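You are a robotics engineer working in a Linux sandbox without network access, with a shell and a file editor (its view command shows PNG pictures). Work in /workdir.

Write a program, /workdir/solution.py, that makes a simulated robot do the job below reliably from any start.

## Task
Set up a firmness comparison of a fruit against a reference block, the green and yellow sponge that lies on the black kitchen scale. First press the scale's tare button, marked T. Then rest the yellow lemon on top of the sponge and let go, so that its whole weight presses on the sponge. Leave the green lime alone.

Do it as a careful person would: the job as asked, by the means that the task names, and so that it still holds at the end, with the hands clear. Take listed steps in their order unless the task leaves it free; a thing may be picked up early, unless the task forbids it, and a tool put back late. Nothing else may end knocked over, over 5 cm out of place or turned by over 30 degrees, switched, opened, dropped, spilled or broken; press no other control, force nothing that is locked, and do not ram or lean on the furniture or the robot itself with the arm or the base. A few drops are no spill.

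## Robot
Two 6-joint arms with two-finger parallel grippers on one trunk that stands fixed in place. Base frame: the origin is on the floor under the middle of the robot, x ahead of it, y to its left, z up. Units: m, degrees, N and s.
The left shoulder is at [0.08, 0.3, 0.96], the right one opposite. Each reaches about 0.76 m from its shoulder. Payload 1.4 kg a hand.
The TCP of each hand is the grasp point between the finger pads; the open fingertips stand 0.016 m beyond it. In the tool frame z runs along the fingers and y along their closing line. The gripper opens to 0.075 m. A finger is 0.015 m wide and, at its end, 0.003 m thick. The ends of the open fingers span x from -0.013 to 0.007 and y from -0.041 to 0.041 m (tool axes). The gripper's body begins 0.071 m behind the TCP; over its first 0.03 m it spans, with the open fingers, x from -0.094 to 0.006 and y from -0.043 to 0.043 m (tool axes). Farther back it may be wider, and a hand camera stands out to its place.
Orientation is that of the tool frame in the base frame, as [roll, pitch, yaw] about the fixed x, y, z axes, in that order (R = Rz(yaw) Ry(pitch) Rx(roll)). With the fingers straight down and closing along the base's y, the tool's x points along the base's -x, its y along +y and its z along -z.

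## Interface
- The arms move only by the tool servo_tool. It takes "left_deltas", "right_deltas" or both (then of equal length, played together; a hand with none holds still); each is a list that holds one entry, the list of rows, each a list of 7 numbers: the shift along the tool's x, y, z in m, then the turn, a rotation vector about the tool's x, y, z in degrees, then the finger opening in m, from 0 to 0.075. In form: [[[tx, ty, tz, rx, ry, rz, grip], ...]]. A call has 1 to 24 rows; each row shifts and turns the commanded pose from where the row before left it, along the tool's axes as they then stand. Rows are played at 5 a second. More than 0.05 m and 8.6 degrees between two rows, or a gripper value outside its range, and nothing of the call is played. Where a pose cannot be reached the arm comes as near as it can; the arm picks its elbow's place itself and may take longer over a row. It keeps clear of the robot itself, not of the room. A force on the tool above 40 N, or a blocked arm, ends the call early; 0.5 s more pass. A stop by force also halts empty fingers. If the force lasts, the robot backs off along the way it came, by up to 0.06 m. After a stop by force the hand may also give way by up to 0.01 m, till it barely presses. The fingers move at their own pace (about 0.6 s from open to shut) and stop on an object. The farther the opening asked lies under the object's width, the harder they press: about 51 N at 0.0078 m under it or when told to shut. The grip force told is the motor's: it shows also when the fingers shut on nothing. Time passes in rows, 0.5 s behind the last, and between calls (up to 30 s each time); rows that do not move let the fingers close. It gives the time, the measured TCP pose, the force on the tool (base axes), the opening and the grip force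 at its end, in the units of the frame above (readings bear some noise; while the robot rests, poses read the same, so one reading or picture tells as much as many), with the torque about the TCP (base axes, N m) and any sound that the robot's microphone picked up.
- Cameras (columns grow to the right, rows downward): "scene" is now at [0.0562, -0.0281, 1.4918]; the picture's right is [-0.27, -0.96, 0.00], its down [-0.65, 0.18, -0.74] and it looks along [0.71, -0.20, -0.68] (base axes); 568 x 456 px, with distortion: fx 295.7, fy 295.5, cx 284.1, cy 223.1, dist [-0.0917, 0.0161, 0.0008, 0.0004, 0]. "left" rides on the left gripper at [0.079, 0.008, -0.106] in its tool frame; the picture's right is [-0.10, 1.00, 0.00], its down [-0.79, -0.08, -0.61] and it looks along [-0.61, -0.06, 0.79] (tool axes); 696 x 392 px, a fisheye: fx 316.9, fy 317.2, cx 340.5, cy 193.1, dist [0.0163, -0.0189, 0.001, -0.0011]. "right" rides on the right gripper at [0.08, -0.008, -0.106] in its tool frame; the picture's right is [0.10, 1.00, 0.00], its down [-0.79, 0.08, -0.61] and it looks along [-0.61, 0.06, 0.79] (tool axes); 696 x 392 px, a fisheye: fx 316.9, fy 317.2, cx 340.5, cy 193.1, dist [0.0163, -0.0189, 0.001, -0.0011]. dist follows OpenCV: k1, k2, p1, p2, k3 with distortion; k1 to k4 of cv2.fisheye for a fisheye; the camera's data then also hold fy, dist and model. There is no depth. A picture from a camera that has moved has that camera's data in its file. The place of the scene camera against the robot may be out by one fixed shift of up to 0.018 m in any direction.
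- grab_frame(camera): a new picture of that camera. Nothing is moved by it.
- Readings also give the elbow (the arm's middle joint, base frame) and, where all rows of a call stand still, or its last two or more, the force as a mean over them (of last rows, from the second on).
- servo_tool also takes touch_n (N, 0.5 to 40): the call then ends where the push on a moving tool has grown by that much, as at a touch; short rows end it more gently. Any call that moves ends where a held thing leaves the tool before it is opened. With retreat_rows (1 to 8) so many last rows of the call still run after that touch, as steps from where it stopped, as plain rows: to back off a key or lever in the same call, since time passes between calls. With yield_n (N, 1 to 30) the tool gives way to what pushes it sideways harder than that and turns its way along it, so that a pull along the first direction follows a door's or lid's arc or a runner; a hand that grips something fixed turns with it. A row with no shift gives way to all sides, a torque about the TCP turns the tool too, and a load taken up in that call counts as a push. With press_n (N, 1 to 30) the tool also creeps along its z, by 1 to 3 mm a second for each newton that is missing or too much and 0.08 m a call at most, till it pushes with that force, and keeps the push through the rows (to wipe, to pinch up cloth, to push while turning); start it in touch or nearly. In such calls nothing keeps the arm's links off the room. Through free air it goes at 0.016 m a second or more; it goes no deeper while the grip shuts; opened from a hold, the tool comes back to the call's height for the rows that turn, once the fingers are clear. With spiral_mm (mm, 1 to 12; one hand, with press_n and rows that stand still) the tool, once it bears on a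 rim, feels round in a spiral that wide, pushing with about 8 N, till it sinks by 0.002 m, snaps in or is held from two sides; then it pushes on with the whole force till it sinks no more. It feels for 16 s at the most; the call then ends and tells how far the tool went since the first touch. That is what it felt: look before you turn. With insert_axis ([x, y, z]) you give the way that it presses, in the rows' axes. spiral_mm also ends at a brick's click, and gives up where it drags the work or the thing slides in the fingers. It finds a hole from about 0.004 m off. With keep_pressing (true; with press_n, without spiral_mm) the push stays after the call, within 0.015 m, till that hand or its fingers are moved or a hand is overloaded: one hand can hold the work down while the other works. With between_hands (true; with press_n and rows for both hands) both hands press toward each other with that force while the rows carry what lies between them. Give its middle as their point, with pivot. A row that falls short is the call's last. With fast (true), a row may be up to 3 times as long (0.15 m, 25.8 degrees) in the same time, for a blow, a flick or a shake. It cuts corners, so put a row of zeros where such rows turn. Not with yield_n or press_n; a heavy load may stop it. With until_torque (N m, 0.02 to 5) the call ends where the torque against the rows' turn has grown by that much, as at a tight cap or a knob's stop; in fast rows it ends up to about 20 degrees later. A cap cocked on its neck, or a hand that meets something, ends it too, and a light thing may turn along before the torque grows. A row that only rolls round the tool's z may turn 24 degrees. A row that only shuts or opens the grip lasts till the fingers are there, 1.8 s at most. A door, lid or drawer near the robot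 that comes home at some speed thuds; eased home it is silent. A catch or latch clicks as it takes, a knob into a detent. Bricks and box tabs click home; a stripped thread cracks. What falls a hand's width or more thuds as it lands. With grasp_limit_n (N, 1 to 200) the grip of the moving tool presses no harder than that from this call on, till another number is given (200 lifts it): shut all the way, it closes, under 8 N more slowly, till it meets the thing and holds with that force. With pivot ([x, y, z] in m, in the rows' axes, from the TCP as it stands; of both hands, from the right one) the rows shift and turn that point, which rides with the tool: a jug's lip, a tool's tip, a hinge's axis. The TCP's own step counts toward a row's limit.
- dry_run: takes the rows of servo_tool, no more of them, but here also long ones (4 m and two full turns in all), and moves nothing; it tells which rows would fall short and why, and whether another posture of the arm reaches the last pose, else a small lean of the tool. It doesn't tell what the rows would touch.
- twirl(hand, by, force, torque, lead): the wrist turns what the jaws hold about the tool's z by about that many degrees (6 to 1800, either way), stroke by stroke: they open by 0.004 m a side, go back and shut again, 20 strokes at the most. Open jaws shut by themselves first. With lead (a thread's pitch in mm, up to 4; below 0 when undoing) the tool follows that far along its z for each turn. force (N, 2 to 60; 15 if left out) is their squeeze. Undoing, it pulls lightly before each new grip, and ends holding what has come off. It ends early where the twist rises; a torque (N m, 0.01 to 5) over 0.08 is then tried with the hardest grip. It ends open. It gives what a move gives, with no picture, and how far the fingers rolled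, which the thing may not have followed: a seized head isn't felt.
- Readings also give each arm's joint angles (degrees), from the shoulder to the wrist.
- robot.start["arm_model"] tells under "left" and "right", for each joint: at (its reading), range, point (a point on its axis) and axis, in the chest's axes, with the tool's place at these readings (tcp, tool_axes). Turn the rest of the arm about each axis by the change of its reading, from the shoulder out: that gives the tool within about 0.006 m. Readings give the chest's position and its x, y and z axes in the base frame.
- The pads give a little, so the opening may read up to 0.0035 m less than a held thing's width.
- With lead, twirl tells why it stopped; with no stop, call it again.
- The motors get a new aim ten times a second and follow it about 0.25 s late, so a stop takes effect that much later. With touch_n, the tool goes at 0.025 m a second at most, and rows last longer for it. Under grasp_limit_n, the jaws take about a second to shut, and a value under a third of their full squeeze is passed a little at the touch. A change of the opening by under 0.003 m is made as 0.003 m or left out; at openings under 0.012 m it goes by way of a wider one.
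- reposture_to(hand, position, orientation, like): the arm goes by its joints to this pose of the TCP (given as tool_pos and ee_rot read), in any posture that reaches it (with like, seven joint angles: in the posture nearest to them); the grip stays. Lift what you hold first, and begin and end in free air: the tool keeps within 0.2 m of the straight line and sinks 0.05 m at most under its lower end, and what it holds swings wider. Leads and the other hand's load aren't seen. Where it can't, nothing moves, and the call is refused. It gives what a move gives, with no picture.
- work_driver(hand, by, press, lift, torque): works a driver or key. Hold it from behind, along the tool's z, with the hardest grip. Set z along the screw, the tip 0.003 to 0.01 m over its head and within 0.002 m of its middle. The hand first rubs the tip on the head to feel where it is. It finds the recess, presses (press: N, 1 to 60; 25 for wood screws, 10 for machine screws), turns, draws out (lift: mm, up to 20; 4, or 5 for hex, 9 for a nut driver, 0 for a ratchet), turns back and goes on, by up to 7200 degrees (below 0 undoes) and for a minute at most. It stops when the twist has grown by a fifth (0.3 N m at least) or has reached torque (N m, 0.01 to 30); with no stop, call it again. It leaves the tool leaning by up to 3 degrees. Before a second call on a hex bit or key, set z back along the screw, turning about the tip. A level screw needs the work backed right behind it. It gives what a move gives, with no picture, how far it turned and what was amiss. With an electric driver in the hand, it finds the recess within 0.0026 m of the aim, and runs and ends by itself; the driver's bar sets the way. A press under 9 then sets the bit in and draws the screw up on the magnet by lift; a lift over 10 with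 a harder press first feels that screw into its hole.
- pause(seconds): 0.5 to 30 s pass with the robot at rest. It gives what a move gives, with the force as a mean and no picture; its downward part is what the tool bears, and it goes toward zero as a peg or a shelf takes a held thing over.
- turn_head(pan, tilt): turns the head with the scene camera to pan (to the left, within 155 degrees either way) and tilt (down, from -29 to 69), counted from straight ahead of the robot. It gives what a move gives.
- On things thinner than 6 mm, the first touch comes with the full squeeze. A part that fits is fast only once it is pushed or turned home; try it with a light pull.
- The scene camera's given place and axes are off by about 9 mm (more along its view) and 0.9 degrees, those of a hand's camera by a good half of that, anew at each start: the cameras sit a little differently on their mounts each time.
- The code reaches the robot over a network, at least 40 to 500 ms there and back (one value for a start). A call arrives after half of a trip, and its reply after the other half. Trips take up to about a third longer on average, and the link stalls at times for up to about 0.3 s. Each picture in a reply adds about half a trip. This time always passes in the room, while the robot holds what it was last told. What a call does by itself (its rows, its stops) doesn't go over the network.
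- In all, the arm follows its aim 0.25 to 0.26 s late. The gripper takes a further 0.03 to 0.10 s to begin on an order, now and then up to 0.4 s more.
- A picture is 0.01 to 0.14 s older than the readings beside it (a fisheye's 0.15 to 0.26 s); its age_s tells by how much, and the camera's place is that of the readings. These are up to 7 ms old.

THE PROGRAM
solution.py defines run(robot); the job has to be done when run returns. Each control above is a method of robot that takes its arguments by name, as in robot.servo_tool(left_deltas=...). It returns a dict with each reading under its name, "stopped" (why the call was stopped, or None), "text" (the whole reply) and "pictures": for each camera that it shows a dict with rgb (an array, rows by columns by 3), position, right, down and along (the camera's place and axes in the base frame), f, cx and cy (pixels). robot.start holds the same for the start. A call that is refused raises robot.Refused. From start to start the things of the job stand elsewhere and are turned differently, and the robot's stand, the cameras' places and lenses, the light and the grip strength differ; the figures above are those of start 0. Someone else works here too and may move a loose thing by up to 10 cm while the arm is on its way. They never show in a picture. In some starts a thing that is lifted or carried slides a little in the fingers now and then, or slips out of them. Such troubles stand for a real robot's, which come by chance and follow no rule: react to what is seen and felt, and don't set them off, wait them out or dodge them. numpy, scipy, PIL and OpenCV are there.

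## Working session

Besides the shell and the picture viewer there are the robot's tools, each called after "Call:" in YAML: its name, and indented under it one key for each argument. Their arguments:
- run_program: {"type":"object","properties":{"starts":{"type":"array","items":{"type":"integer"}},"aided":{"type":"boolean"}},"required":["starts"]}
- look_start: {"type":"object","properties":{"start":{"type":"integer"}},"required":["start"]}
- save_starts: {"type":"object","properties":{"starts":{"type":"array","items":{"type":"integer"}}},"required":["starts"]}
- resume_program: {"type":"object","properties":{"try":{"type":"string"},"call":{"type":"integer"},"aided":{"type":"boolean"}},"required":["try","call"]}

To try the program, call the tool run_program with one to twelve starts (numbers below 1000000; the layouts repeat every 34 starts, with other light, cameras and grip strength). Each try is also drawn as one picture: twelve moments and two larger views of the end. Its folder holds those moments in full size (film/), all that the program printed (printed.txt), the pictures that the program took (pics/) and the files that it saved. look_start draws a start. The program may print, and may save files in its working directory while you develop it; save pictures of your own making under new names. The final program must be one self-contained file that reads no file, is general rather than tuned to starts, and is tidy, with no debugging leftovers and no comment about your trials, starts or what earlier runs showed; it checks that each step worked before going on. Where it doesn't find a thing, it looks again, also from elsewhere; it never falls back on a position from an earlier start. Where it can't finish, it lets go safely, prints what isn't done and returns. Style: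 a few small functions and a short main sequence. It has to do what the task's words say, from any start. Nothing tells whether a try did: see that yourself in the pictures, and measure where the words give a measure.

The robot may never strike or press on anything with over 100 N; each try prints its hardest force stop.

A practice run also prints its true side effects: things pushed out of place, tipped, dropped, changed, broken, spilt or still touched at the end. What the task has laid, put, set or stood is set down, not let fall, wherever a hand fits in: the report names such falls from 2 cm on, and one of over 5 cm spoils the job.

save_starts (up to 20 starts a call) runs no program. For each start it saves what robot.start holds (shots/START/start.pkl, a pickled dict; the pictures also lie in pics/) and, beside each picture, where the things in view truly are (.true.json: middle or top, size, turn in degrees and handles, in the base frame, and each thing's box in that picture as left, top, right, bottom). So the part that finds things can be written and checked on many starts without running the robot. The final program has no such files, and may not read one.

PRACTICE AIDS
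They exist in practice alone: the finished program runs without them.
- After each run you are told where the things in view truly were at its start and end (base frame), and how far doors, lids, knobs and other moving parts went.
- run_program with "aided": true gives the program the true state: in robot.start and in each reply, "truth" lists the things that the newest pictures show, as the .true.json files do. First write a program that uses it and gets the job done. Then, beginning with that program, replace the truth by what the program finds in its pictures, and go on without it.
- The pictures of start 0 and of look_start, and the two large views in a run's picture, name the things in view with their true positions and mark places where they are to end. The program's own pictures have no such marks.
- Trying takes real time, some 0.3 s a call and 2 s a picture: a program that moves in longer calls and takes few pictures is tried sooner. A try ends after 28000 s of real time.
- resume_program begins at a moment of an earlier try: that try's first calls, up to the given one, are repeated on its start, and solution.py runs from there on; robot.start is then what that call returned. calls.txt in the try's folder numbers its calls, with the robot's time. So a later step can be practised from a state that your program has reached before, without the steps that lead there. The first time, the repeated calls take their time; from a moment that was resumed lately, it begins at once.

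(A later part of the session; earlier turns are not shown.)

```bash
cd /workdir && python3 -c "
import cv2,numpy as np
cv2.imwrite('dev/z.png',np.vstack([cv2.imread(f'runs/{r}/wait.png') for r in ('019_start10','020_start14','021_start13')]))"; sed -n 1,62p runs/021_start13/trace.txt | cut -c1-140; grep -B6 -A3 "plan_move" runs/020_start14/trace.txt | tail -24 | cut -c1-120
```

```text
1 find_scale [478.9  12.6 927.5] [-0.  1.  1.] 0.88
1 find_sponge [580.7  12.  959.7] [ 0. -0. -1.] 0.83
3 find_scale [482.2   6.6 927.5] [-0.  1.  1.] 0.89
3 find_sponge [584.1   5.9 959.7] [ 0. -0. -1.] 0.84
3 find_lemon [581.3   8.7 988.7] [-0. -0. 35.] 0.86
3 plan_move right (35, 58) None (0, 58) 
6    right t 130.4 pos [ 467.1  -63.1 1209.8] lag [-1.7 -0.8  3.7] F [-2.5, -0.6, -0.8] w 0.0748 0.0
7 lens_shift [ 2.6 -5.  -1.8] 
8    right t 132.2 pos [ 519.2  -34.6 1043.5] lag [0.5 0.5 7.1] F [-0.4, 0.1, 2.4] w 0.0748 0.0
9 find_lemon [585.5   4.5 978.7] [-0. -2. 29.] 0.81
10    right t 134.3 pos [ 543.   -24.2 1001. ] lag [-3.8 -1.4  0.2] F [-6.7, -3.5, -1.0] w 0.0748 0.0
11    right t 135.1 pos [ 550.2  -20.9 1011. ] lag [-0.9 -0.   3.3] F [-8.8, -3.6, -2.5] w 0.0748 0.1
12    right t 135.9 pos [ 548.9  -21.6 1008.2] lag [0.7 0.7 3.7] F [2.1, 1.6, 1.8] w 0.0748 0.0
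13 find_lemon [588.9   6.2 979.6] [-0. -2. 31.] 0.79
14    right t 137.8 pos [569.8  -9.4 991.2] lag [-1.  -2.8  2. ] F [0.0, -0.4, 0.2] w 0.0748 0.0
15    right t 138.6 pos [573.4  -5.8 995.1] lag [ 0.9 -2.7  4.3] F [-6.7, -3.1, -1.4] w 0.0748 0.0
16    right t 139.4 pos [573.2  -5.4 995.2] lag [ 2.5 -2.1  6.6] F [1.1, 0.5, 1.1] w 0.0748 0.1
17 find_lemon [590.1  10.5 980.9] [-0. -2. 33.] 0.79
18    right t 141.0 pos [587.    8.  976.4] lag [-0.6 -4.6  2.1] F [-6.2, -4.1, -1.6] w 0.0748 0.0
19    right t 141.8 pos [592.1  12.5 983.4] lag [ 1.3 -2.7  4.6] F [-7.0, -4.7, -2.1] w 0.0748 0.1
20    right t 142.6 pos [591.1  11.8 980. ] lag [ 2.3 -1.4  3.7] F [2.7, 1.3, 1.3] w 0.0748 0.2
21 find_lemon [592.    8.9 982.8] [  -1.   -0. -161.] 0.69
21 in_hand [-1.9 -2.9 -2.2] [-156.   55.   29.] 
22    right t 145.4 pos [591.   11.8 978.2] lag [ 2.2 -1.4  1.9] F [1.2, 0.7, 0.3] w 0.0543 11.3
22 in_hand [-3.5 -2.9 -3.1] [-156.   55.   29.] 
24    right t 151.7 pos [ 511.4    3.5 1006.5] lag [ -0.7  -2.4 -16.3] F [4.1, 2.3, -1.4] w 0.0543 9.9
25 find_lemon [ 509.9    3.8 1011. ] [  2.  -2. 157.] 0.67
25 in_hand [-2.9  0.2 -3.8] [-148.   52.   40.] 
25 find_sponge [587.3   3.  952.4] [-2.  2.  2.] 0.93
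26    right t 154.0 pos [ 562.1    4.6 1003.7] lag [-4.3 -1.8 -4. ] F [-9.5, -8.4, -6.0] w 0.0543 10.7
27    right t 155.0 pos [566.6   4.5 996.9] lag [-3.6 -1.3  1.4] F [0.2, 1.7, 0.8] w 0.0543 9.9
28    right t 155.8 pos [565.5   4.1 988.5] lag [-3.9 -1.3 -1.6] F [3.3, 3.4, 0.9] w 0.0543 10.3
29 find_lemon [563.7   3.6 993.2] [  0.  -1. 161.] 0.68
29 in_hand [-3.  -0.6 -4.1] [-152.   54.   34.] 
29 find_sponge [589.8  -1.5 953.9] [-3.  2. -0.] 0.82
30    right t 157.5 pos [583.9  -0.7 979. ] lag [-6.1 -2.5 -4.3] F [-8.5, -4.8, -2.1] w 0.0543 10.1
31    right t 158.3 pos [587.2   1.6 981.3] lag [-4.9 -1.3 -4.7] F [-11.7, -8.9, -4.3] w 0.0543 10.6
33    right t 162.9 pos [590.9   3.1 971.7] lag [-0.3 -0.2 -3.8] F [0.0, -0.3, 0.5] w 0.075 0.2
34    right t 165.5 pos [ 519.1    3.6 1012.9] lag [  4.2   0.3 -10.3] F [4.7, 3.6, 1.0] w 0.075 0.0
36    right t 174.6 pos [ 243.7 -484.  1153.8] lag [ 1.2 -1.5 -6.4] F [1.4, 1.8, -5.2] w 0.075 0.0
37    reposture 175.4 [ 0.7 -0.5 -0.3]
39 find_scale [479.2  12.6 927.4] [-0.  1.  0.] 0.89
41 find_scale [482.2   6.6 927.4] [-0.  1.  0.] 0.89
41 find_sponge [587.9   2.1 959.3] [-0. -0. -3.] 0.92
41 find_lemon [575.6   8.9 988.3] [ -0.   0. 151.] 0.70
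41 plan_move left (-25, 58) None (0, 58) 
44    left t 192.9 pos [ 456.5   72.5 1204.4] lag [-2.3  2.   3.4] F [2.6, -1.4, 4.5] w 0.075 0.2
45 lens_shift [-0.3  3.8 -4.4] 
46    left t 194.8 pos [ 505.7   41.6 1039.5] lag [-0.7  0.4  3.5] F [-3.8, 3.3, 0.2] w 0.075 0.0
47 find_lemon [572.9   8.3 993.2] [  0.   2. 155.] 0.84
48    left t 196.6 pos [ 528.3   30.7 1018.9] lag [-3.1  3.1  0. ] F [-4.5, 2.6, -1.3] w 0.075 0.0
49    left t 197.4 pos [ 533.6   26.8 1025.1] lag [-0.1  1.9  2.7] F [-0.7, 0.1, -0.8] w 0.075 0.0
50    left t 198.2 pos [ 532.5   26.6 1023.5] lag [1.8 0.4 3.9] F [2.8, -2.3, 0.8] w 0.075 0.0
51 find_lemon [575.1   6.5 992.4] [  0.   2. 155.] 0.81
52    left t 200.1 pos [ 551.    16.8 1002.4] lag [-3.1  1.7  0.6] F [-4.8, 2.9, -1.2] w 0.075 0.0
53    left t 200.9 pos [ 557.3   14.9 1007. ] lag [-1.7  1.2  1.9] F [-4.9, 2.4, -2.7] w 0.075 0.0
54    left t 201.8 pos [ 556.8   14.6 1006.4] lag [-0.8  0.3  2.7] F [-8.0, 4.3, -1.9] w 0.075 0.0
55 find_lemon [578.4   4.  990.4] [  0.   4. 151.] 0.70
56    left t 203.4 pos [576.9   4.1 989.6] lag [-2.3  0.4  1.9] F [-6.4, 2.9, -2.0] w 0.075 0.1
57 find_lemon [578.2   4.9 990.4] [  0.   4. -22.] 0.68
57 in_hand [-1.2  1.3  0.3] [-174.  -61.  173.] 
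58    left t 206.3 pos [577.5   4.7 989.6] lag [-1.7  1.   1.9] F [-5.5, 3.2, 0.2] w 0.0563 8.2
168    left t 460.6 pos [ 519.7  146.4 1057.2] lag [-1.7 -1.7  2.1] F [0.6, 0.0, 2.6] w 0.0751 0.1
169 find_lemon [576.1 127.8 991.4] [ -0.   0. -12.] 0.84
--
196    reposture 499.5 [ 0.6  0.1 -0.7]
198 find_scale [499.9 120.4 928.5] [ 0. -1. -0.] 0.84
200 find_scale [479.7 122.4 928.5] [ 0. -1. -0.] 0.84
200 find_sponge [585.7 124.1 959.4] [ 0. -0.  1.] 0.89
200 find_lemon [559.6 109.1 987.9] [-0. -0. 85.] 0.78
200 find_lemon [590.3 113.5 957.1] [-0. -0. 88.] 0.78
200 plan_move left (-65, 46) None (0, 46) 
202    left t 515.1 pos [ 510.7  178.2 1184.9] lag [-2.4  1.   0.2] F [-4.1, -0.3, -4.0] w 0.0751 0.0
203    left t 516.7 pos [ 561.3  171.5 1021.4] lag [-1.7 -0.7  1.8] F [-6.3, 0.2, -2.5] w 0.0751 0.1
204 find_lemon [578.5 113.3 988.5] [ -1.  -3. 179.] 0.83
--
207    reposture 525.7 [0.6 0.  1.1]
209 find_scale [499.9 120.4 928.5] [ 0. -1. -0.] 0.84
211 find_scale [479.6 122.3 928.5] [ 0. -1. -0.] 0.84
211 find_sponge [585.6 124.1 959.4] [ 0. -0.  1.] 0.89
211 find_lemon [559.6 109.  987.9] [-0. -0. 87.] 0.75
211 find_lemon [590.2 113.5 957.1] [-0. -0. 88.] 0.75
211 plan_move left (-65, 46) None (0, 46) 
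213    left t 541.2 pos [ 512.1  178.2 1184.3] lag [-0.9  1.  -0.4] F [-7.6, -0.7, -7.4] w 0.0751 0.0
214    left t 542.8 pos [ 562.5  170.8 1023.2] lag [-0.4 -1.4  3.6] F [-11.2, 0.3, -5.6] w 0.0751 0.1
215 find_lemon [579.  112.  989.4] [  -0.   -3. -180.] 0.80
```

View /workdir/dev/z.png

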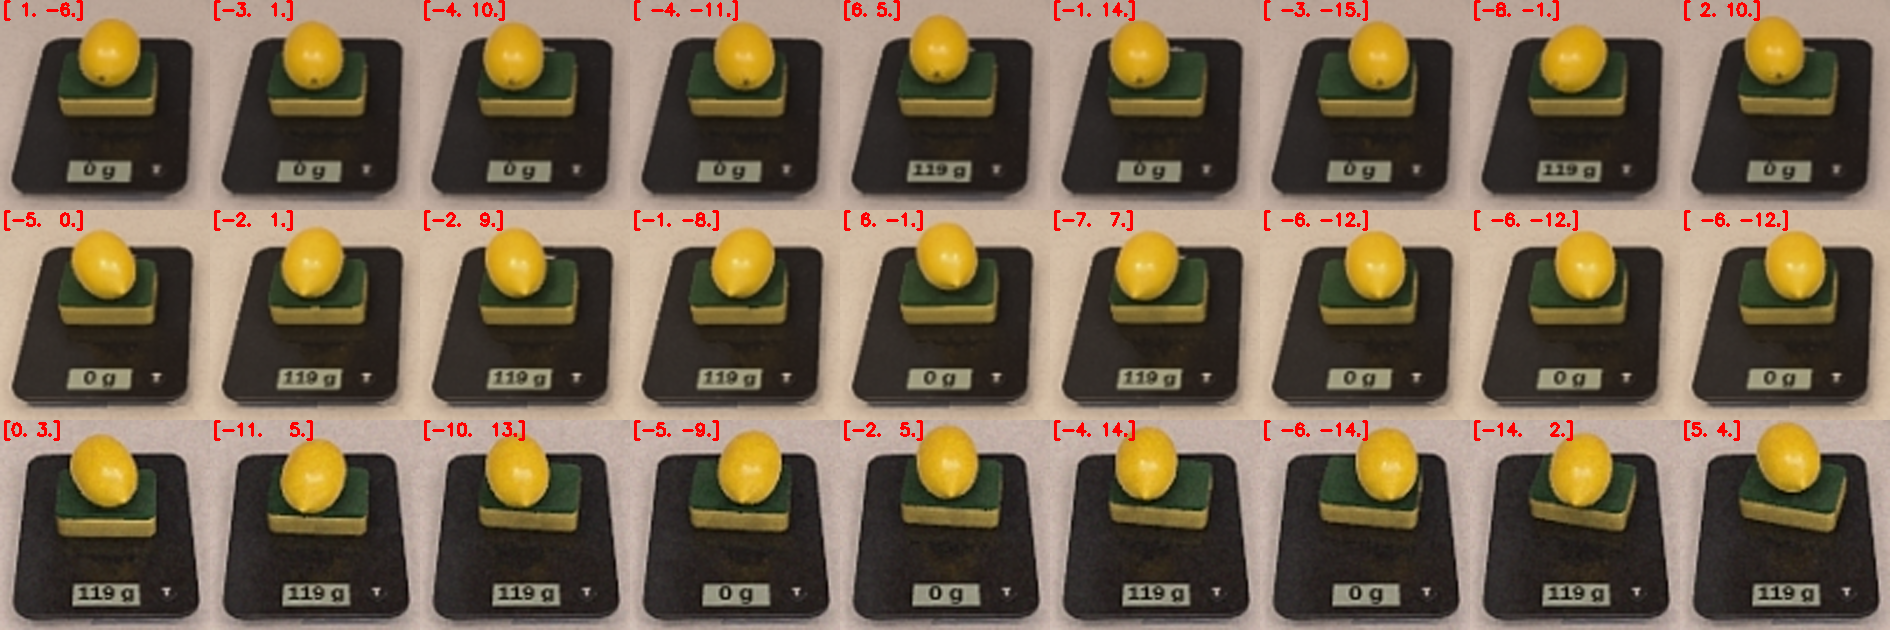

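```bash
cd /workdir && cat -n dev/sol.py
```

```text
     1	"""Tare the kitchen scale, then rest the lemon on the sponge that lies on it."""
     2	from collections import namedtuple
     3	from itertools import accumulate
     4	
     5	import cv2
     6	import numpy as np
     7	from scipy import ndimage
     8	from scipy.optimize import least_squares
     9	from scipy.spatial import ConvexHull
    10	from scipy.spatial.transform import Rotation
    11	
    12	Pose = namedtuple("Pose", "pos rot")
    13	UP = np.array([0.0, 0.0, 1.0])
    14	
    15	
    16	class Trouble(Exception):
    17	    """A step did not work; the job goes on from a fresh look."""
    18	
    19	
    20	def turn(axes, *angles):
    21	    angles = np.stack(np.broadcast_arrays(*angles), axis=-1)
    22	    matrices = Rotation.from_euler(axes, angles.reshape(-1, len(axes))).as_matrix()
    23	    return matrices.reshape(angles.shape[:-1] + (3, 3))
    24	
    25	
    26	def placed(points, pose):
    27	    return pose.pos + points @ pose.rot.T
    28	
    29	
    30	def yaw_of(pose):
    31	    return np.arctan2(pose.rot[1, 0], pose.rot[0, 0])
    32	
    33	
    34	# Shapes of the things, in m. The scale's origin is the middle of its display, the sponge's the middle of its top.
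    35	
    36	def slab(half_x, half_y, corner, heights, middle_x=0.0):
    37	    arc = np.linspace(0, np.pi / 2, 5)
    38	    return np.array([[middle_x + sx * (half_x - corner + corner * np.cos(a)), sy * (half_y - corner + corner * np.sin(a)), z]
    39	                     for sx in (-1, 1) for sy in (-1, 1) for a in arc for z in heights])
    40	
    41	
    42	def spindle(half_length, radius, tip):
    43	    along, around = np.mgrid[0:np.pi:17j, 0:2 * np.pi:29j].reshape(2, -1)
    44	    ring = radius * np.sin(along)
    45	    return np.vstack([np.c_[half_length * np.cos(along), ring * np.cos(around), ring * np.sin(around)], [tip, 0, 0]])
    46	
    47	
    48	WORKTOP, SCALE_TOP, SPONGE_TOP, RADIUS = 0.910, 0.928, 0.959, 0.0286
    49	LEMON = spindle(0.0383, RADIUS, 0.046)
    50	DISPLAY = slab(0.012, 0.0302, 0.0, [0.0005])
    51	PLATE = slab(0.110, 0.085, 0.02, [-0.007, -0.001], middle_x=0.087)
    52	BUTTON = np.array([0.001, -0.055, 0.003])
    53	SCOURER = slab(0.030, 0.046, 0.003, [-0.006, 0.0])
    54	FOAM = slab(0.030, 0.046, 0.0, [-0.030, -0.006])
    55	
    56	
    57	# Seeing
    58	
    59	ZOOM = 2
    60	LYING = np.array([0.1, 0.25, 0.003, 0.03, 0.03, 0.5])
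    61	NEARBY = np.array([0.02, 0.02, 0.02, 0.07, 0.07, 0.2])
    62	
    63	
    64	class View:
    65	    """A white-balanced picture with its camera, whose place is corrected by offset."""
    66	
    67	    def __init__(self, picture, offset):
    68	        self.eye = picture["position"] + offset
    69	        self.axes = Rotation.from_matrix(np.c_[picture["right"], picture["down"], picture["along"]]).as_matrix()
    70	        self.lens = cv2.fisheye if picture["model"] == "fisheye" else cv2
    71	        self.focal, self.dist = picture["f"], np.array(picture["dist"], float)
    72	        self.matrix = np.array([[ZOOM * picture["f"], 0, ZOOM * (picture["cx"] + 0.5) - 0.5],
    73	                                [0, ZOOM * picture["fy"], ZOOM * (picture["cy"] + 0.5) - 0.5], [0, 0, 1]])
    74	        rgb = cv2.resize(picture["rgb"].astype(np.float32), None, fx=ZOOM, fy=ZOOM, interpolation=cv2.INTER_CUBIC)
    75	        rgb = cv2.GaussianBlur(rgb, (0, 0), 1.0).clip(1)
    76	        sample = rgb[::7, ::7].reshape(-1, 3)
    77	        level = np.percentile(sample[:, 1], 90)
    78	        plain = sample[(sample.max(axis=1) < 250) & (sample.min(axis=1) > 0.45 * level)]
    79	        red, green, blue = cv2.split(rgb / np.float32(level * np.median(plain / plain[:, 1:2], axis=0)))
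    80	        red = np.where(rgb[..., 0] > 250, np.maximum(red, green), red)
    81	        self.grey = (red + green + blue) / 3
    82	        self.hue = green / red
    83	        self.tint = tint = np.minimum(red, green) - blue
    84	        greenness = cv2.GaussianBlur(green - 1.04 * np.maximum(red, blue), (0, 0), 1.2)
    85	        self.yellow = (tint > 0.28 * red) & (tint > 0.055) & (self.hue > 0.7) & (tint > 0.4 * grown(tint, 3))
    86	        self.vivid = grown(ndimage.minimum_filter(self.yellow & (tint > 0.51 * red), 7), 9)
    87	        self.green = (greenness > 0.008) & (greenness > 0.3 * grown(greenness, 4)) & ~self.yellow
    88	
    89	    def rays(self, pixels):
    90	        flat = self.lens.undistortPoints(np.array(pixels, float).reshape(-1, 1, 2).copy(), self.matrix, self.dist)[:, 0]
    91	        rays = np.c_[flat, np.ones(len(flat))] @ self.axes.T
    92	        return rays / np.linalg.norm(rays, axis=1, keepdims=True)
    93	
    94	    def pixels(self, points):
    95	        local = ((points - self.eye) @ self.axes).reshape(-1, 1, 3).copy()
    96	        pixels = self.lens.projectPoints(local, np.zeros(3), np.zeros(3), self.matrix, self.dist)[0]
    97	        return pixels.reshape(points.shape[:-1] + (2,))
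    98	
    99	    def sample(self, image, points, order=0):
   100	        return ndimage.map_coordinates(image, np.moveaxis(self.pixels(points)[..., ::-1], -1, 0), order=order)
   101	
   102	    def outline(self, patch, where=True):
   103	        """Rays through a patch's outline, without what the picture's rim cuts off."""
   104	        contours = cv2.findContours(patch.astype(np.uint8), cv2.RETR_EXTERNAL, cv2.CHAIN_APPROX_NONE)[0]
   105	        pixels = max(contours, key=len, default=np.empty((0, 1, 2), int))[:, 0]
   106	        inner = np.pad((patch & where)[4:-4, 4:-4], 4)
   107	        pixels = pixels[inner[pixels[:, 1], pixels[:, 0]]]
   108	        return self.rays(pixels[::len(pixels) // 100 + 1]) if len(pixels) else np.empty((0, 3))
   109	
   110	
   111	def grown(image, by):
   112	    return ndimage.maximum_filter(image, 2 * by + 1)
   113	
   114	
   115	def patches(mask, most=25):
   116	    labels = ndimage.label(mask)[0]
   117	    sizes = np.bincount(labels.ravel())[1:]
   118	    return [labels == index + 1 for index in np.argsort(-sizes)[:most] if sizes[index] > 120]
   119	
   120	
   121	def hull(patch):
   122	    corners = cv2.convexHull(cv2.findNonZero(patch.astype(np.uint8)))
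   123	    return cv2.fillConvexPoly(np.zeros(patch.shape, np.uint8), corners, 1) > 0
   124	
   125	
   126	def adjoining(patch, mask):
   127	    """The patches of a mask that touch the given patch."""
   128	    labels = ndimage.label(mask)[0]
   129	    return mask & np.isin(labels, labels[grown(patch, 4)])
   130	
   131	
   132	def outside(view, rays, points):
   133	    """How many pixels each ray lies outside the silhouette of a convex body."""
   134	    sights = points - view.eye
   135	    frame = np.linalg.svd(sights.mean(axis=0)[None])[2].T
   136	    frame[:, 0] *= np.sign(sights.mean(axis=0) @ frame[:, 0])
   137	    body, probes = (v[:, 1:] / v[:, :1].clip(1e-3) for v in (sights @ frame, rays @ frame))
   138	    edges = ConvexHull(body, qhull_options="QJ").equations
   139	    return (probes @ edges[:, :2].T + edges[:, 2]).max(axis=1) * view.focal
   140	
   141	
   142	def fit(view, parts, guess, spread):
   143	    """Move a thing until the silhouettes of its parts (outline rays, convex body) match the outlines.
   144	
   145	    spread tells how far its place and turn may be from the guess. Returns a score from 0 to 1 and the pose."""
   146	    ray, middle = parts[0][0].mean(axis=0), guess.rot @ parts[0][1].mean(axis=0)
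   147	    weighted = ray / spread[:3] ** 2
   148	    origin = view.eye + ray * (weighted @ (guess.pos + middle - view.eye)) / (weighted @ ray) - middle
   149	
   150	    def posed(x):
   151	        return Pose(origin + x[:3], Rotation.from_rotvec(x[3:]).as_matrix() @ guess.rot)
   152	
   153	    def misfit(x):
   154	        return np.concatenate([outside(view, rays, placed(body, posed(x))) for rays, body in parts])
   155	
   156	    x, prior = np.zeros(6), np.diag(3 / spread)
   157	    for tolerance in np.geomspace(15, 0.7, 14):
   158	        error, *nudged = (misfit(x + step) for step in 1e-4 * np.eye(7, 6, -1))
   159	        slope, weight = (nudged - error).T / 1e-4, 1 / np.hypot(1, error / tolerance)
   160	        x -= np.linalg.lstsq(np.vstack([slope * weight[:, None], prior]), np.r_[error * weight, prior @ x], rcond=None)[0]
   161	    plausible = np.abs(np.r_[posed(x).pos - guess.pos, x[3:]] / spread).max() < 3
   162	    rays, points = (np.vstack(column) for column in zip(*parts))
   163	    shown = np.linalg.norm(np.ptp(rays, axis=0)) * np.linalg.norm(posed(x).pos - view.eye) > 0.5 * np.ptp(points, axis=0).max()
   164	    return (plausible and shown) * np.mean(1 / (1 + (misfit(x) / 1.5) ** 2)), posed(x)
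   165	
   166	
   167	def best_fit(view, candidates, guess, spread, turns, least):
   168	    """The pose that fits one of the candidates best, tried from several turns; None if its score is too low."""
   169	    fits = [fit(view, parts, Pose(guess.pos, turn("Z", angle) @ guess.rot), spread)
   170	            for parts in candidates if min(len(rays) for rays, _ in parts) > 20 for angle in turns]
   171	    score, pose = max(fits, key=lambda found: found[0], default=(0, None))
   172	    return pose if score > least else None
   173	
   174	
   175	def find_scale(view, guess, spread):
   176	    """The scale shows as a light display within a dark plate; from nearby the display alone places it."""
   177	    candidates = []
   178	    for dark in view.grey < 0.35, view.grey < 0.47, view.grey < 0.58:
   179	        for display in patches(~dark & (view.tint < 0.22 * view.grey), 12):
   180	            if np.median(view.hue[display]) > 0.99 and display.sum() > 0.5 * hull(display).sum():
   181	                candidates.append([(view.outline(hull(display)), DISPLAY)])
   182	                if spread is LYING:
   183	                    candidates[-1].append((view.outline(adjoining(display, dark)), PLATE))
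   184	    if spread is LYING:
   185	        return best_fit(view, candidates, guess, spread, np.arange(4) * np.pi / 2, 0.6)
   186	    return best_fit(view, candidates, guess, spread, [0], 0.88)
   187	
   188	
   189	def find_sponge(view, guess, spread):
   190	    """The sponge shows as a pale yellow band, brighter than its mirror image, that borders on its green scourer."""
   191	    candidates = []
   192	    for pale in patches(adjoining(view.green, view.yellow & ~view.vivid & (view.hue < 1.1)), 6):
   193	        band = pale & (view.tint > 0.5 * np.percentile(view.tint[pale], 90))
   194	        clear = ~grown(view.yellow & ~pale, 6)
   195	        for top in accumulate(patches(adjoining(band, view.green), 2), np.logical_or):
   196	            candidates.append([(view.outline(hull(top), clear), SCOURER), (view.outline(band, clear & ~grown(top, 4)), FOAM)])
   197	    return best_fit(view, candidates, guess, spread, np.arange(4 if spread is LYING else 1) * np.pi / 4, 0.42)
   198	
   199	
   200	def find_lemon(view, guess, spread):
   201	    """The lemon has a vivid core, less green than a lime and less red than an orange, and a paler yellow rim."""
   202	    candidates = []
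   203	    for core in patches(view.vivid, 8):
   204	        if 0.76 < np.median(view.hue[core]) < 1.03:
   205	            fruit = view.yellow & grown(hull(core), int(0.12 * core.sum() ** 0.5))
   206	            candidates.append([(view.outline(fruit, ~grown(view.yellow & ~fruit, 2)), LEMON)])
   207	    return best_fit(view, candidates, guess, spread, np.arange(8) * np.pi / 4, 0.38)
   208	
   209	
   210	def shows_zero(view, scale):
   211	    """Whether the display's first figure is a 0, the only one with a hole over most of its height."""
   212	    x, y = np.mgrid[0.0105:-0.0105:42j, 0.028:-0.028:112j]
   213	    face = view.sample(view.grey, placed(np.stack([x, y, 0 * x + 0.0005], axis=-1), scale), order=1)
   214	    ink = face < np.mean(np.percentile(face, [3, 70]))
   215	    figures = sorted(patches(ink), key=lambda figure: np.nonzero(figure)[1].min())
   216	    if len(figures) != 2:
   217	        return False
   218	    hole = ndimage.binary_fill_holes(figures[0]) & ~figures[0]
   219	    return hole.any(axis=1).sum() > 0.52 * figures[0].any(axis=1).sum()
   220	
   221	
   222	# The arms
   223	
   224	OPEN = 0.075
   225	UPPER_ARM, FOREARM, FOREARM_BEND, WRIST_LINK = 0.264, 0.2522, 0.2402, 0.074
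   226	SHOULDER = np.array([0.06, 0.3, 0.96])
   227	WRIST = np.array([-0.044, 0.0, -0.1663])
   228	FORWARD = np.array([[0.0, 0, 1], [0, 1, 0], [-1, 0, 0]])
   229	LOWEST, HIGHEST = np.radians([[-80, -88, 2, -88, -88, -118], [80, 118, 175, 88, 88, 118]])
   230	PARKED = np.radians([-45, -20, 85, 72, 0, 0])
   231	RAISE = np.radians([0, -20, 0, 0, 0, 0])
   232	SHUT_TIP = np.array([0.003, 0.0, 0.016])
   233	OPEN_TIPS = np.array([[0.006, 0.039, 0.016], [0.006, -0.039, 0.016]])
   234	
   235	
   236	def hand_rot(heading, lean):
   237	    """Fingers that lean from straight down toward the heading and close along a level line."""
   238	    return turn("ZY", heading, np.pi / 2 - lean) @ FORWARD
   239	
   240	
   241	def joints_for(side, pos, rot):
   242	    """The joints (swing, shoulder, elbow, wrist pitch, yaw, roll) for tool poses, and the reach to spare in m."""
   243	    x, y, z = np.moveaxis(pos + rot @ WRIST - SHOULDER * [1, side, 1], -1, 0)
   244	    swing = np.arctan2(y, x)
   245	    local = turn("Z", -swing) @ rot @ FORWARD.T
   246	    pitch = np.arctan2(-local[..., 2, 0], local[..., 0, 0])
   247	    yaw = np.arcsin(np.clip(local[..., 1, 0], -1, 1))
   248	    roll = np.arctan2(-local[..., 1, 2], local[..., 1, 1])
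   249	    out, up = np.hypot(x, y) - 0.02 - WRIST_LINK * np.cos(pitch), z + WRIST_LINK * np.sin(pitch)
   250	    span = np.hypot(out, up)
   251	    bend = np.arccos(np.clip((span ** 2 - UPPER_ARM ** 2 - FOREARM ** 2) / (2 * UPPER_ARM * FOREARM), -1, 1))
   252	    shoulder = np.arctan2(out, up) - np.arctan2(FOREARM * np.sin(bend), UPPER_ARM + FOREARM * np.cos(bend))
   253	    elbow = bend + FOREARM_BEND
   254	    joints = np.stack([-side * swing, shoulder, elbow, pitch - shoulder - elbow + np.pi / 2, yaw, roll], axis=-1)
   255	    play = np.minimum(joints - LOWEST, HIGHEST - joints).min(axis=-1)
   256	    return joints, np.minimum(UPPER_ARM + FOREARM - 0.002 - span, 0.2 * play)
   257	
   258	
   259	def pose_at(side, joints):
   260	    swing, shoulder, elbow, wrist, yaw, roll = joints
   261	    slopes = np.array([shoulder, shoulder + elbow - FOREARM_BEND, shoulder + elbow + wrist])
   262	    links = np.array([UPPER_ARM, FOREARM, WRIST_LINK])
   263	    plane = turn("Z", -side * swing)
   264	    rot = plane @ turn("YZX", slopes[2] - np.pi / 2, yaw, roll) @ FORWARD
   265	    centre = plane @ [0.02 + links @ np.sin(slopes), 0, links @ np.cos(slopes)]
   266	    return Pose(SHOULDER * [1, side, 1] + centre - rot @ WRIST, rot)
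   267	
   268	
   269	class Arm:
   270	    """One arm: aim is the pose it was last told, pose the one it reads."""
< truncated lines 272-397 >
...t, grown by rim."""
   397	    local = ((points - pose.pos) @ pose.rot)[..., :2]
   398	    return ((local > body.min(axis=0)[:2] - rim) & (local < body.max(axis=0)[:2] + rim)).all(axis=-1)
   399	
   400	
   401	class Scene:
   402	    """Where scale, sponge and lemon lie, and how much room the other things leave."""
   403	
   404	    def __init__(self, view, scale, sponge, lemon):
   405	        self.scale, self.sponge, self.lemon = scale, sponge, lemon
   406	        cells = CORNER + CELL * np.moveaxis(np.indices((66, 131, 28)), 0, -1)
   407	        edges = ndimage.gaussian_gradient_magnitude(np.log(view.grey + 0.05), 2) > 0.010
   408	        smooth = ndimage.label(~ndimage.maximum_filter(edges, 7))[0]
   409	        beside = view.sample(smooth, cells[..., 0, :][over(cells[..., 0, :], scale, PLATE, 0.06)])
   410	        bare = ndimage.maximum_filter(smooth == np.bincount(beside, beside > 0).argmax(), 7).astype(np.uint8)
   411	        for body in placed(PLATE, scale), placed(SCOURER, sponge), placed(LEMON, lemon):
   412	            outline = cv2.convexHull(view.pixels(np.vstack([body, body * [1, 1, 0] + WORKTOP * UP])).astype(np.int32))
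   413	            cv2.polylines(cv2.fillConvexPoly(bare, outline, 1), [outline], True, 1, 20)
   414	        hidden = view.sample(bare, cells) == 0
   415	        worktop = ndimage.binary_closing(np.pad(~hidden[..., 0], 15), np.ones((1, 31)))[15:-15, 15:-15]
   416	        worktop = ndimage.binary_erosion(np.logical_or.accumulate(worktop), iterations=2)
   417	        solid = np.logical_and.accumulate(hidden, axis=2) & (worktop & hidden[..., :3].all(axis=2))[..., None]
   418	        for pose, body in (scale, PLATE), (sponge, SCOURER):
   419	            solid |= over(cells, pose, body, 0.003) & (cells[..., 2] < pose.pos[2] + CELL / 2)
   420	        free = ndimage.distance_transform_edt(worktop & ~solid[..., 1]) * CELL > 0.065
   421	        self.spots = cells[::3, ::4, 0][free[::3, ::4]] + RADIUS * UP
   422	        solid[..., 0] = True
   423	        self.room = ndimage.distance_transform_edt(~solid) * CELL
   424	
   425	    def costs(self, side, points):
   426	        """How awkward it is to work at each point with each heading and lean: for lack of reach or of room."""
   427	        rot = hand_rot(HEADINGS[:, None], LEANS)
   428	        ways = np.stack(np.broadcast_arrays(0, -STAND_OFF * rot[..., 2], LIFT * UP))
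   429	        pos = points[:, None, None] + ways[:, None]
   430	        spare = joints_for(side, pos[:2], rot)[1].min(axis=0)
   431	        balls = pos[..., None, :] + BALLS[:, :3] @ rot.swapaxes(-1, -2)
   432	        balls += BALLS[:, 4:] * (SHOULDER * [1, side, 1] - balls)
   433	        room = ndimage.map_coordinates(self.room, np.moveaxis(balls - CORNER, -1, 0) / CELL, order=1, mode="nearest")
   434	        crowding = np.clip(1 - (room - BALLS[:, 3]) / (0.008 + 0.6 * BALLS[:, 3]), 0, None)
   435	        straining = np.clip(1 - spare / 0.03, 0, None)
   436	        return 4 * (crowding ** 2 + crowding ** 4).sum(axis=-1).max(axis=0) + 8 * straining ** 2 + 100 * (spare < 0.008)
   437	
   438	
   439	def plan_press(scene, arms):
   440	    """The arm and the hand's turn for pressing the tare button."""
   441	    button = placed(BUTTON, scene.scale) + 0.025 * UP
   442	    facing = HEADINGS[:, None] - yaw_of(scene.scale)
   443	    cost = np.stack([scene.costs(arm.side, button[None])[0] for arm in arms])
   444	    cost += (np.sin(facing / 2) / 0.4) ** 2 + ((LEANS - 0.45) / 0.3) ** 2
   445	    arm, heading, lean = np.unravel_index(cost.argmin(), cost.shape)
   446	    if cost.min() > 30:
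   447	        raise Trouble("the tare button is out of reach")
   448	    return arms[arm], hand_rot(HEADINGS[heading], LEANS[lean])
   449	
   450	
   451	def skew_cost(angle):
   452	    """The cost of taking the lemon with its long axis turned by angle from the hand's heading."""
   453	    return (np.sin(angle) / 0.5) ** 2 + (np.sin(angle) / 0.65) ** 8 + 100 * (np.abs(np.sin(angle)) > 0.84)
   454	
   455	
   456	def plan_move(scene, arms):
   457	    """The arm, its turn at the lemon, where to put the lemon (None for the sponge) and its turn there.
   458	
   459	    Where no hand can take the lemon and bring it to the sponge as well, it first goes to a better spot."""
   460	    spots = scene.spots[np.linalg.norm(scene.spots - scene.sponge.pos, axis=1) < 0.3]
   461	    sites = np.vstack([scene.lemon.pos, scene.sponge.pos + RADIUS * UP, spots])
   462	    cost = np.stack([scene.costs(arm.side, sites) for arm in arms])
   463	    tipping = ((LEANS[:, None] - LEANS) / 0.2) ** 2
   464	    to_sponge = (cost[:, 1].min(axis=1)[:, None] + tipping).min(axis=2)
   465	    regrasp = (cost[:, 2:] + to_sponge[:, None, None]).min(axis=(0, 3))
   466	    onward = (regrasp[:, None] + skew_cost(HEADINGS[:, None] - HEADINGS)).min(axis=2)
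   467	    onward += 3 + 3 * np.linalg.norm(spots - scene.lemon.pos, axis=1)[:, None]
   468	    take = cost[:, 0] + skew_cost(HEADINGS - yaw_of(scene.lemon))[:, None] + 0.2 * HEADINGS[:, None] ** 2
   469	    put = cost[:, 1:] + np.vstack([0 * HEADINGS, onward])[..., None] + 0.2 * HEADINGS[:, None] ** 2
   470	    total = take.min(axis=1)[:, :, None] + tipping + put.min(axis=(1, 2))[:, None]
   471	    if total.min() > 50:
   472	        raise Trouble("there is no way to bring the lemon to the sponge")
   473	    arm, take_lean, put_lean = np.unravel_index(total.argmin(), total.shape)
   474	    site, put_heading = np.unravel_index(put[arm, ..., put_lean].argmin(), put.shape[1:3])
   475	    return (arms[arm], hand_rot(HEADINGS[take[arm, :, take_lean].argmin()], LEANS[take_lean]),
   476	            spots[site - 1] if site else None, hand_rot(HEADINGS[put_heading], LEANS[put_lean]))
   477	
   478	
   479	# The steps
   480	
   481	SQUEEZE, CLEARANCE = 14, 0.045
   482	MIDDLE = np.array([0.62, 0.0, 0.0])
   483	
   484	
   485	def holding(arm):
   486	    return arm.grip == 0 and arm.width > 1.4 * RADIUS
   487	
   488	
   489	def let_go(arm):
   490	    """Set the lemon down on what lies below, open slowly and draw back."""
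   491	    arm.touch_down()
   492	    arm.set_grip(*np.minimum(arm.width + np.array([0.003, 0.003, 0.006, 0.006, 0.01, 0.014, OPEN]), OPEN))
   493	    arm.shift(-STAND_OFF * arm.aim.rot[:, 2])
   494	
   495	
   496	def clear_hands(arms):
   497	    for arm in arms:
   498	        if holding(arm):
   499	            let_go(arm)
   500	        arm.park()
   501	        if arm.grip < OPEN:
   502	            arm.set_grip(OPEN)
   503	
   504	
   505	def outlooks(robot, arms, offset):
   506	    """Views of the worktop: from the head, turned to and fro, and then from each hand."""
   507	    for pan, tilt in (0, 50), (20, 44), (-20, 44):
   508	        robot.turn_head(pan=pan, tilt=tilt)
   509	        yield View(robot.grab_frame(camera="scene")["pictures"]["scene"], offset)
   510	    for arm in arms:
   511	        arm.enter(Pose(np.array([0.33, 0.15 * arm.side, 1.07]), hand_rot(-0.3 * arm.side, 0.3)))
   512	        view = arm.look()
   513	        arm.park()
   514	        yield view
   515	
   516	
   517	def lying(view, find, level):
   518	    return find(view, Pose(MIDDLE + level * UP, np.eye(3)), LYING)
   519	
   520	
   521	def locate_lemon(view, scale, sponge):
   522	    """The lemon, be it on the sponge, on the scale or on the worktop."""
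   523	    for support, body in (sponge, SCOURER), (scale, PLATE):
   524	        lemon = lying(view, find_lemon, support.pos[2] + RADIUS)
   525	        if lemon and over(lemon.pos, support, body, -0.005):
   526	            return lemon
   527	    return lying(view, find_lemon, WORKTOP + RADIUS)
   528	
   529	
   530	def survey(robot, arms, offset):
   531	    """Take the hands out of the way and look until scale, sponge and lemon are found."""
   532	    clear_hands(arms)
   533	    first = scale = sponge = None
   534	    for view in outlooks(robot, arms, offset):
   535	        first = first or view
   536	        scale = scale or lying(view, find_scale, SCALE_TOP)
   537	        sponge = sponge or lying(view, find_sponge, SPONGE_TOP)
   538	        lemon = scale and sponge and locate_lemon(view, scale, sponge)
   539	        if lemon:
   540	            return Scene(first, scale, sponge, lemon)
   541	    raise Trouble("the scale, the sponge or the lemon is nowhere to be seen")
   542	
   543	
   544	def track(view, find, known):
   545	    """Where a hand camera now shows a thing that should be about where it was."""
   546	    seen = find(view, known, NEARBY)
   547	    if seen is None or np.linalg.norm((seen.pos - known.pos)[:2]) > 0.05:
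   548	        raise Trouble(f"the {find.__name__.removeprefix('find_')} is not where it was")
   549	    return seen
   550	
   551	
   552	def press_tare(scene, arms):
   553	    """Press T with the shut fingertips until it clicks, and see that the display reads 0. Returns the scale's pose."""
   554	    arm, rot = plan_press(scene, arms)
   555	    scale, away = scene.scale, -rot[:, 2] + 0.3 * rot[:, 0]
   556	    arm.enter(Pose(placed(BUTTON, scale) + 0.095 * away - rot @ SHUT_TIP, rot))
   557	    arm.set_grip(0.0, grasp_limit_n=SQUEEZE)
   558	    for height in 0.025, 0.008:
   559	        scale = track(arm.look(), find_scale, scale)
   560	        arm.bring(SHUT_TIP, placed(BUTTON, scale) + height * UP)
   561	    scale = find_scale(arm.look(), scale, NEARBY) or scale
   562	    arm.shift(placed(BUTTON, scale) - placed(SHUT_TIP, arm.pose), step=0.003)
   563	    for _ in range(8):
   564	        clicked = "click" in arm.heard
   565	        arm.shift(-0.004 * UP, step=0.002)
   566	        if clicked:
   567	            break
   568	    arm.shift((arm.pose.pos - arm.aim.pos)[2] * UP + 0.04 * UP + 0.03 * away)
   569	    view = arm.look()
   570	    scale = track(view, find_scale, scale)
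   571	    if not shows_zero(view, scale):
   572	        raise Trouble("the display does not read 0")
   573	    return scale
   574	
   575	
   576	def in_hand(arm, lemon):
   577	    return Pose((lemon.pos - arm.pose.pos) @ arm.pose.rot, arm.pose.rot.T @ lemon.rot)
   578	
   579	
   580	def in_room(arm, held):
   581	    return Pose(placed(held.pos, arm.pose), arm.pose.rot @ held.rot)
   582	
   583	
   584	def grasp(arm, lemon, rot):
   585	    """Close in on the lemon by sight and take it. Returns its pose in the tool frame."""
   586	    arm.enter(Pose(lemon.pos - STAND_OFF * rot[:, 2], rot))
   587	    lemon = track(arm.look(), find_lemon, lemon)
   588	    if abs(lemon.rot[:, 0] @ rot[:, 1]) > 0.88:
   589	        raise Trouble("the lemon lies across the fingers")
   590	    for back in 0.055, 0.025, 0.0:
   591	        arm.bring(np.zeros(3), lemon.pos - back * rot[:, 2])
   592	        lemon = track(arm.look(), find_lemon, lemon)
   593	    if np.linalg.norm(in_hand(arm, lemon).pos) > 0.012:
   594	        raise Trouble("the lemon is not between the fingers")
   595	    arm.set_grip(0.0, 0.0, 0.0, grasp_limit_n=SQUEEZE)
   596	    if not holding(arm):
   597	        raise Trouble("the fingers missed the lemon")
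   598	    return in_hand(arm, lemon)
   599	
   600	
   601	def carry(arm, goal, height):
   602	    """Lift the hand to the height, and bring it level until it stands over the goal pose."""
   603	    way = np.linspace(*([*pos[:2], height, np.arctan2(-rot[0, 1], rot[1, 1]), np.arcsin(-rot[2, 0])]
   604	                        for pos, rot in (arm.aim, goal)), 8)
   605	    arm.follow([arm.within_reach(point[:3], hand_rot(*point[3:])) for point in way], step=0.012)
   606	    if not holding(arm):
   607	        raise Trouble("the lemon slipped out")
   608	
   609	
   610	def lower_at(arm, goal, height):
   611	    carry(arm, goal, height)
   612	    arm.bring(np.zeros(3), goal.pos + 0.012 * UP)
   613	
   614	
   615	def lower_onto_sponge(arm, held, sponge, rot, height):
   616	    """Come down along the fingers by sight, until the lemon hangs just over the middle of the sponge."""
   617	    slant = rot[:, 2] / rot[2, 2]
   618	    carry(arm, Pose(sponge.pos + CLEARANCE * slant, rot), height)
   619	    for gap in 0.015, 0.004:
   620	        view = arm.look()
   621	        held, sponge = in_hand(arm, track(view, find_lemon, in_room(arm, held))), track(view, find_sponge, sponge)
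   622	        arm.bring(held.pos, placed(RADIUS * UP, sponge) + gap * slant)
   623	
   624	
   625	def move_lemon(scene, arms):
   626	    """Move the lemon onto the sponge, or to a better spot first; if that fails, put it back."""
   627	    arm, take, spot, put = plan_move(scene, arms)
   628	    held = grasp(arm, scene.lemon, take)
   629	    source = Pose(arm.pose.pos, take)
   630	    height = source.pos[2] - scene.lemon.pos[2] + scene.sponge.pos[2] + RADIUS + CLEARANCE
   631	    try:
   632	        if spot is None:
   633	            lower_onto_sponge(arm, held, scene.sponge, put, height)
   634	        else:
   635	            lower_at(arm, Pose(source.pos + spot - scene.lemon.pos, put), height)
   636	    except Trouble:
   637	        if holding(arm):
   638	            lower_at(arm, source, height)
   639	        raise
   640	    let_go(arm)
   641	
   642	
   643	def tare(robot, arms):
   644	    """Tare the scale. Returns how far off the head camera sees things, judged by where the hand met the scale."""
   645	    before = survey(robot, arms, np.zeros(3))
   646	    scale = press_tare(before, arms)
   647	    after = survey(robot, arms, np.zeros(3))
   648	    return min(((scale.pos - scene.scale.pos) * [1, 1, 0] for scene in (before, after)), key=np.linalg.norm)
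   649	
   650	
   651	def rest_lemon(robot, arms, offset):
   652	    """Move the lemon until it is seen lying well on the sponge with the hands clear."""
   653	    for _ in range(4):
   654	        scene = survey(robot, arms, offset)
   655	        if scene.lemon.pos[2] > scene.sponge.pos[2] + RADIUS / 2 and over(scene.lemon.pos, scene.sponge, SCOURER, -0.012):
   656	            return scene
   657	        move_lemon(scene, arms)
   658	    raise Trouble("the lemon does not stay on the sponge")
   659	
   660	
   661	def persist(step, *arguments):
   662	    for _ in range(6):
   663	        try:
   664	            return step(*arguments)
   665	        except Trouble as trouble:
   666	            print(f"Looking afresh: {trouble}.")
   667	    return None
   668	
   669	
   670	def run(robot):
   671	    arms = [Arm(robot, "left", 1), Arm(robot, "right", -1)]
   672	    offset = persist(tare, robot, arms)
   673	    if offset is None:
   674	        print("Not done: the scale is not tared, and the lemon is not on the sponge.")
   675	    elif persist(rest_lemon, robot, arms, offset) is None:
   676	        print("Not done: the scale is tared, but the lemon was not seen resting on the sponge.")
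   677	    else:
   678	        print("Done: the scale is tared and the lemon rests on the sponge.")
   679	    persist(clear_hands, arms)
```

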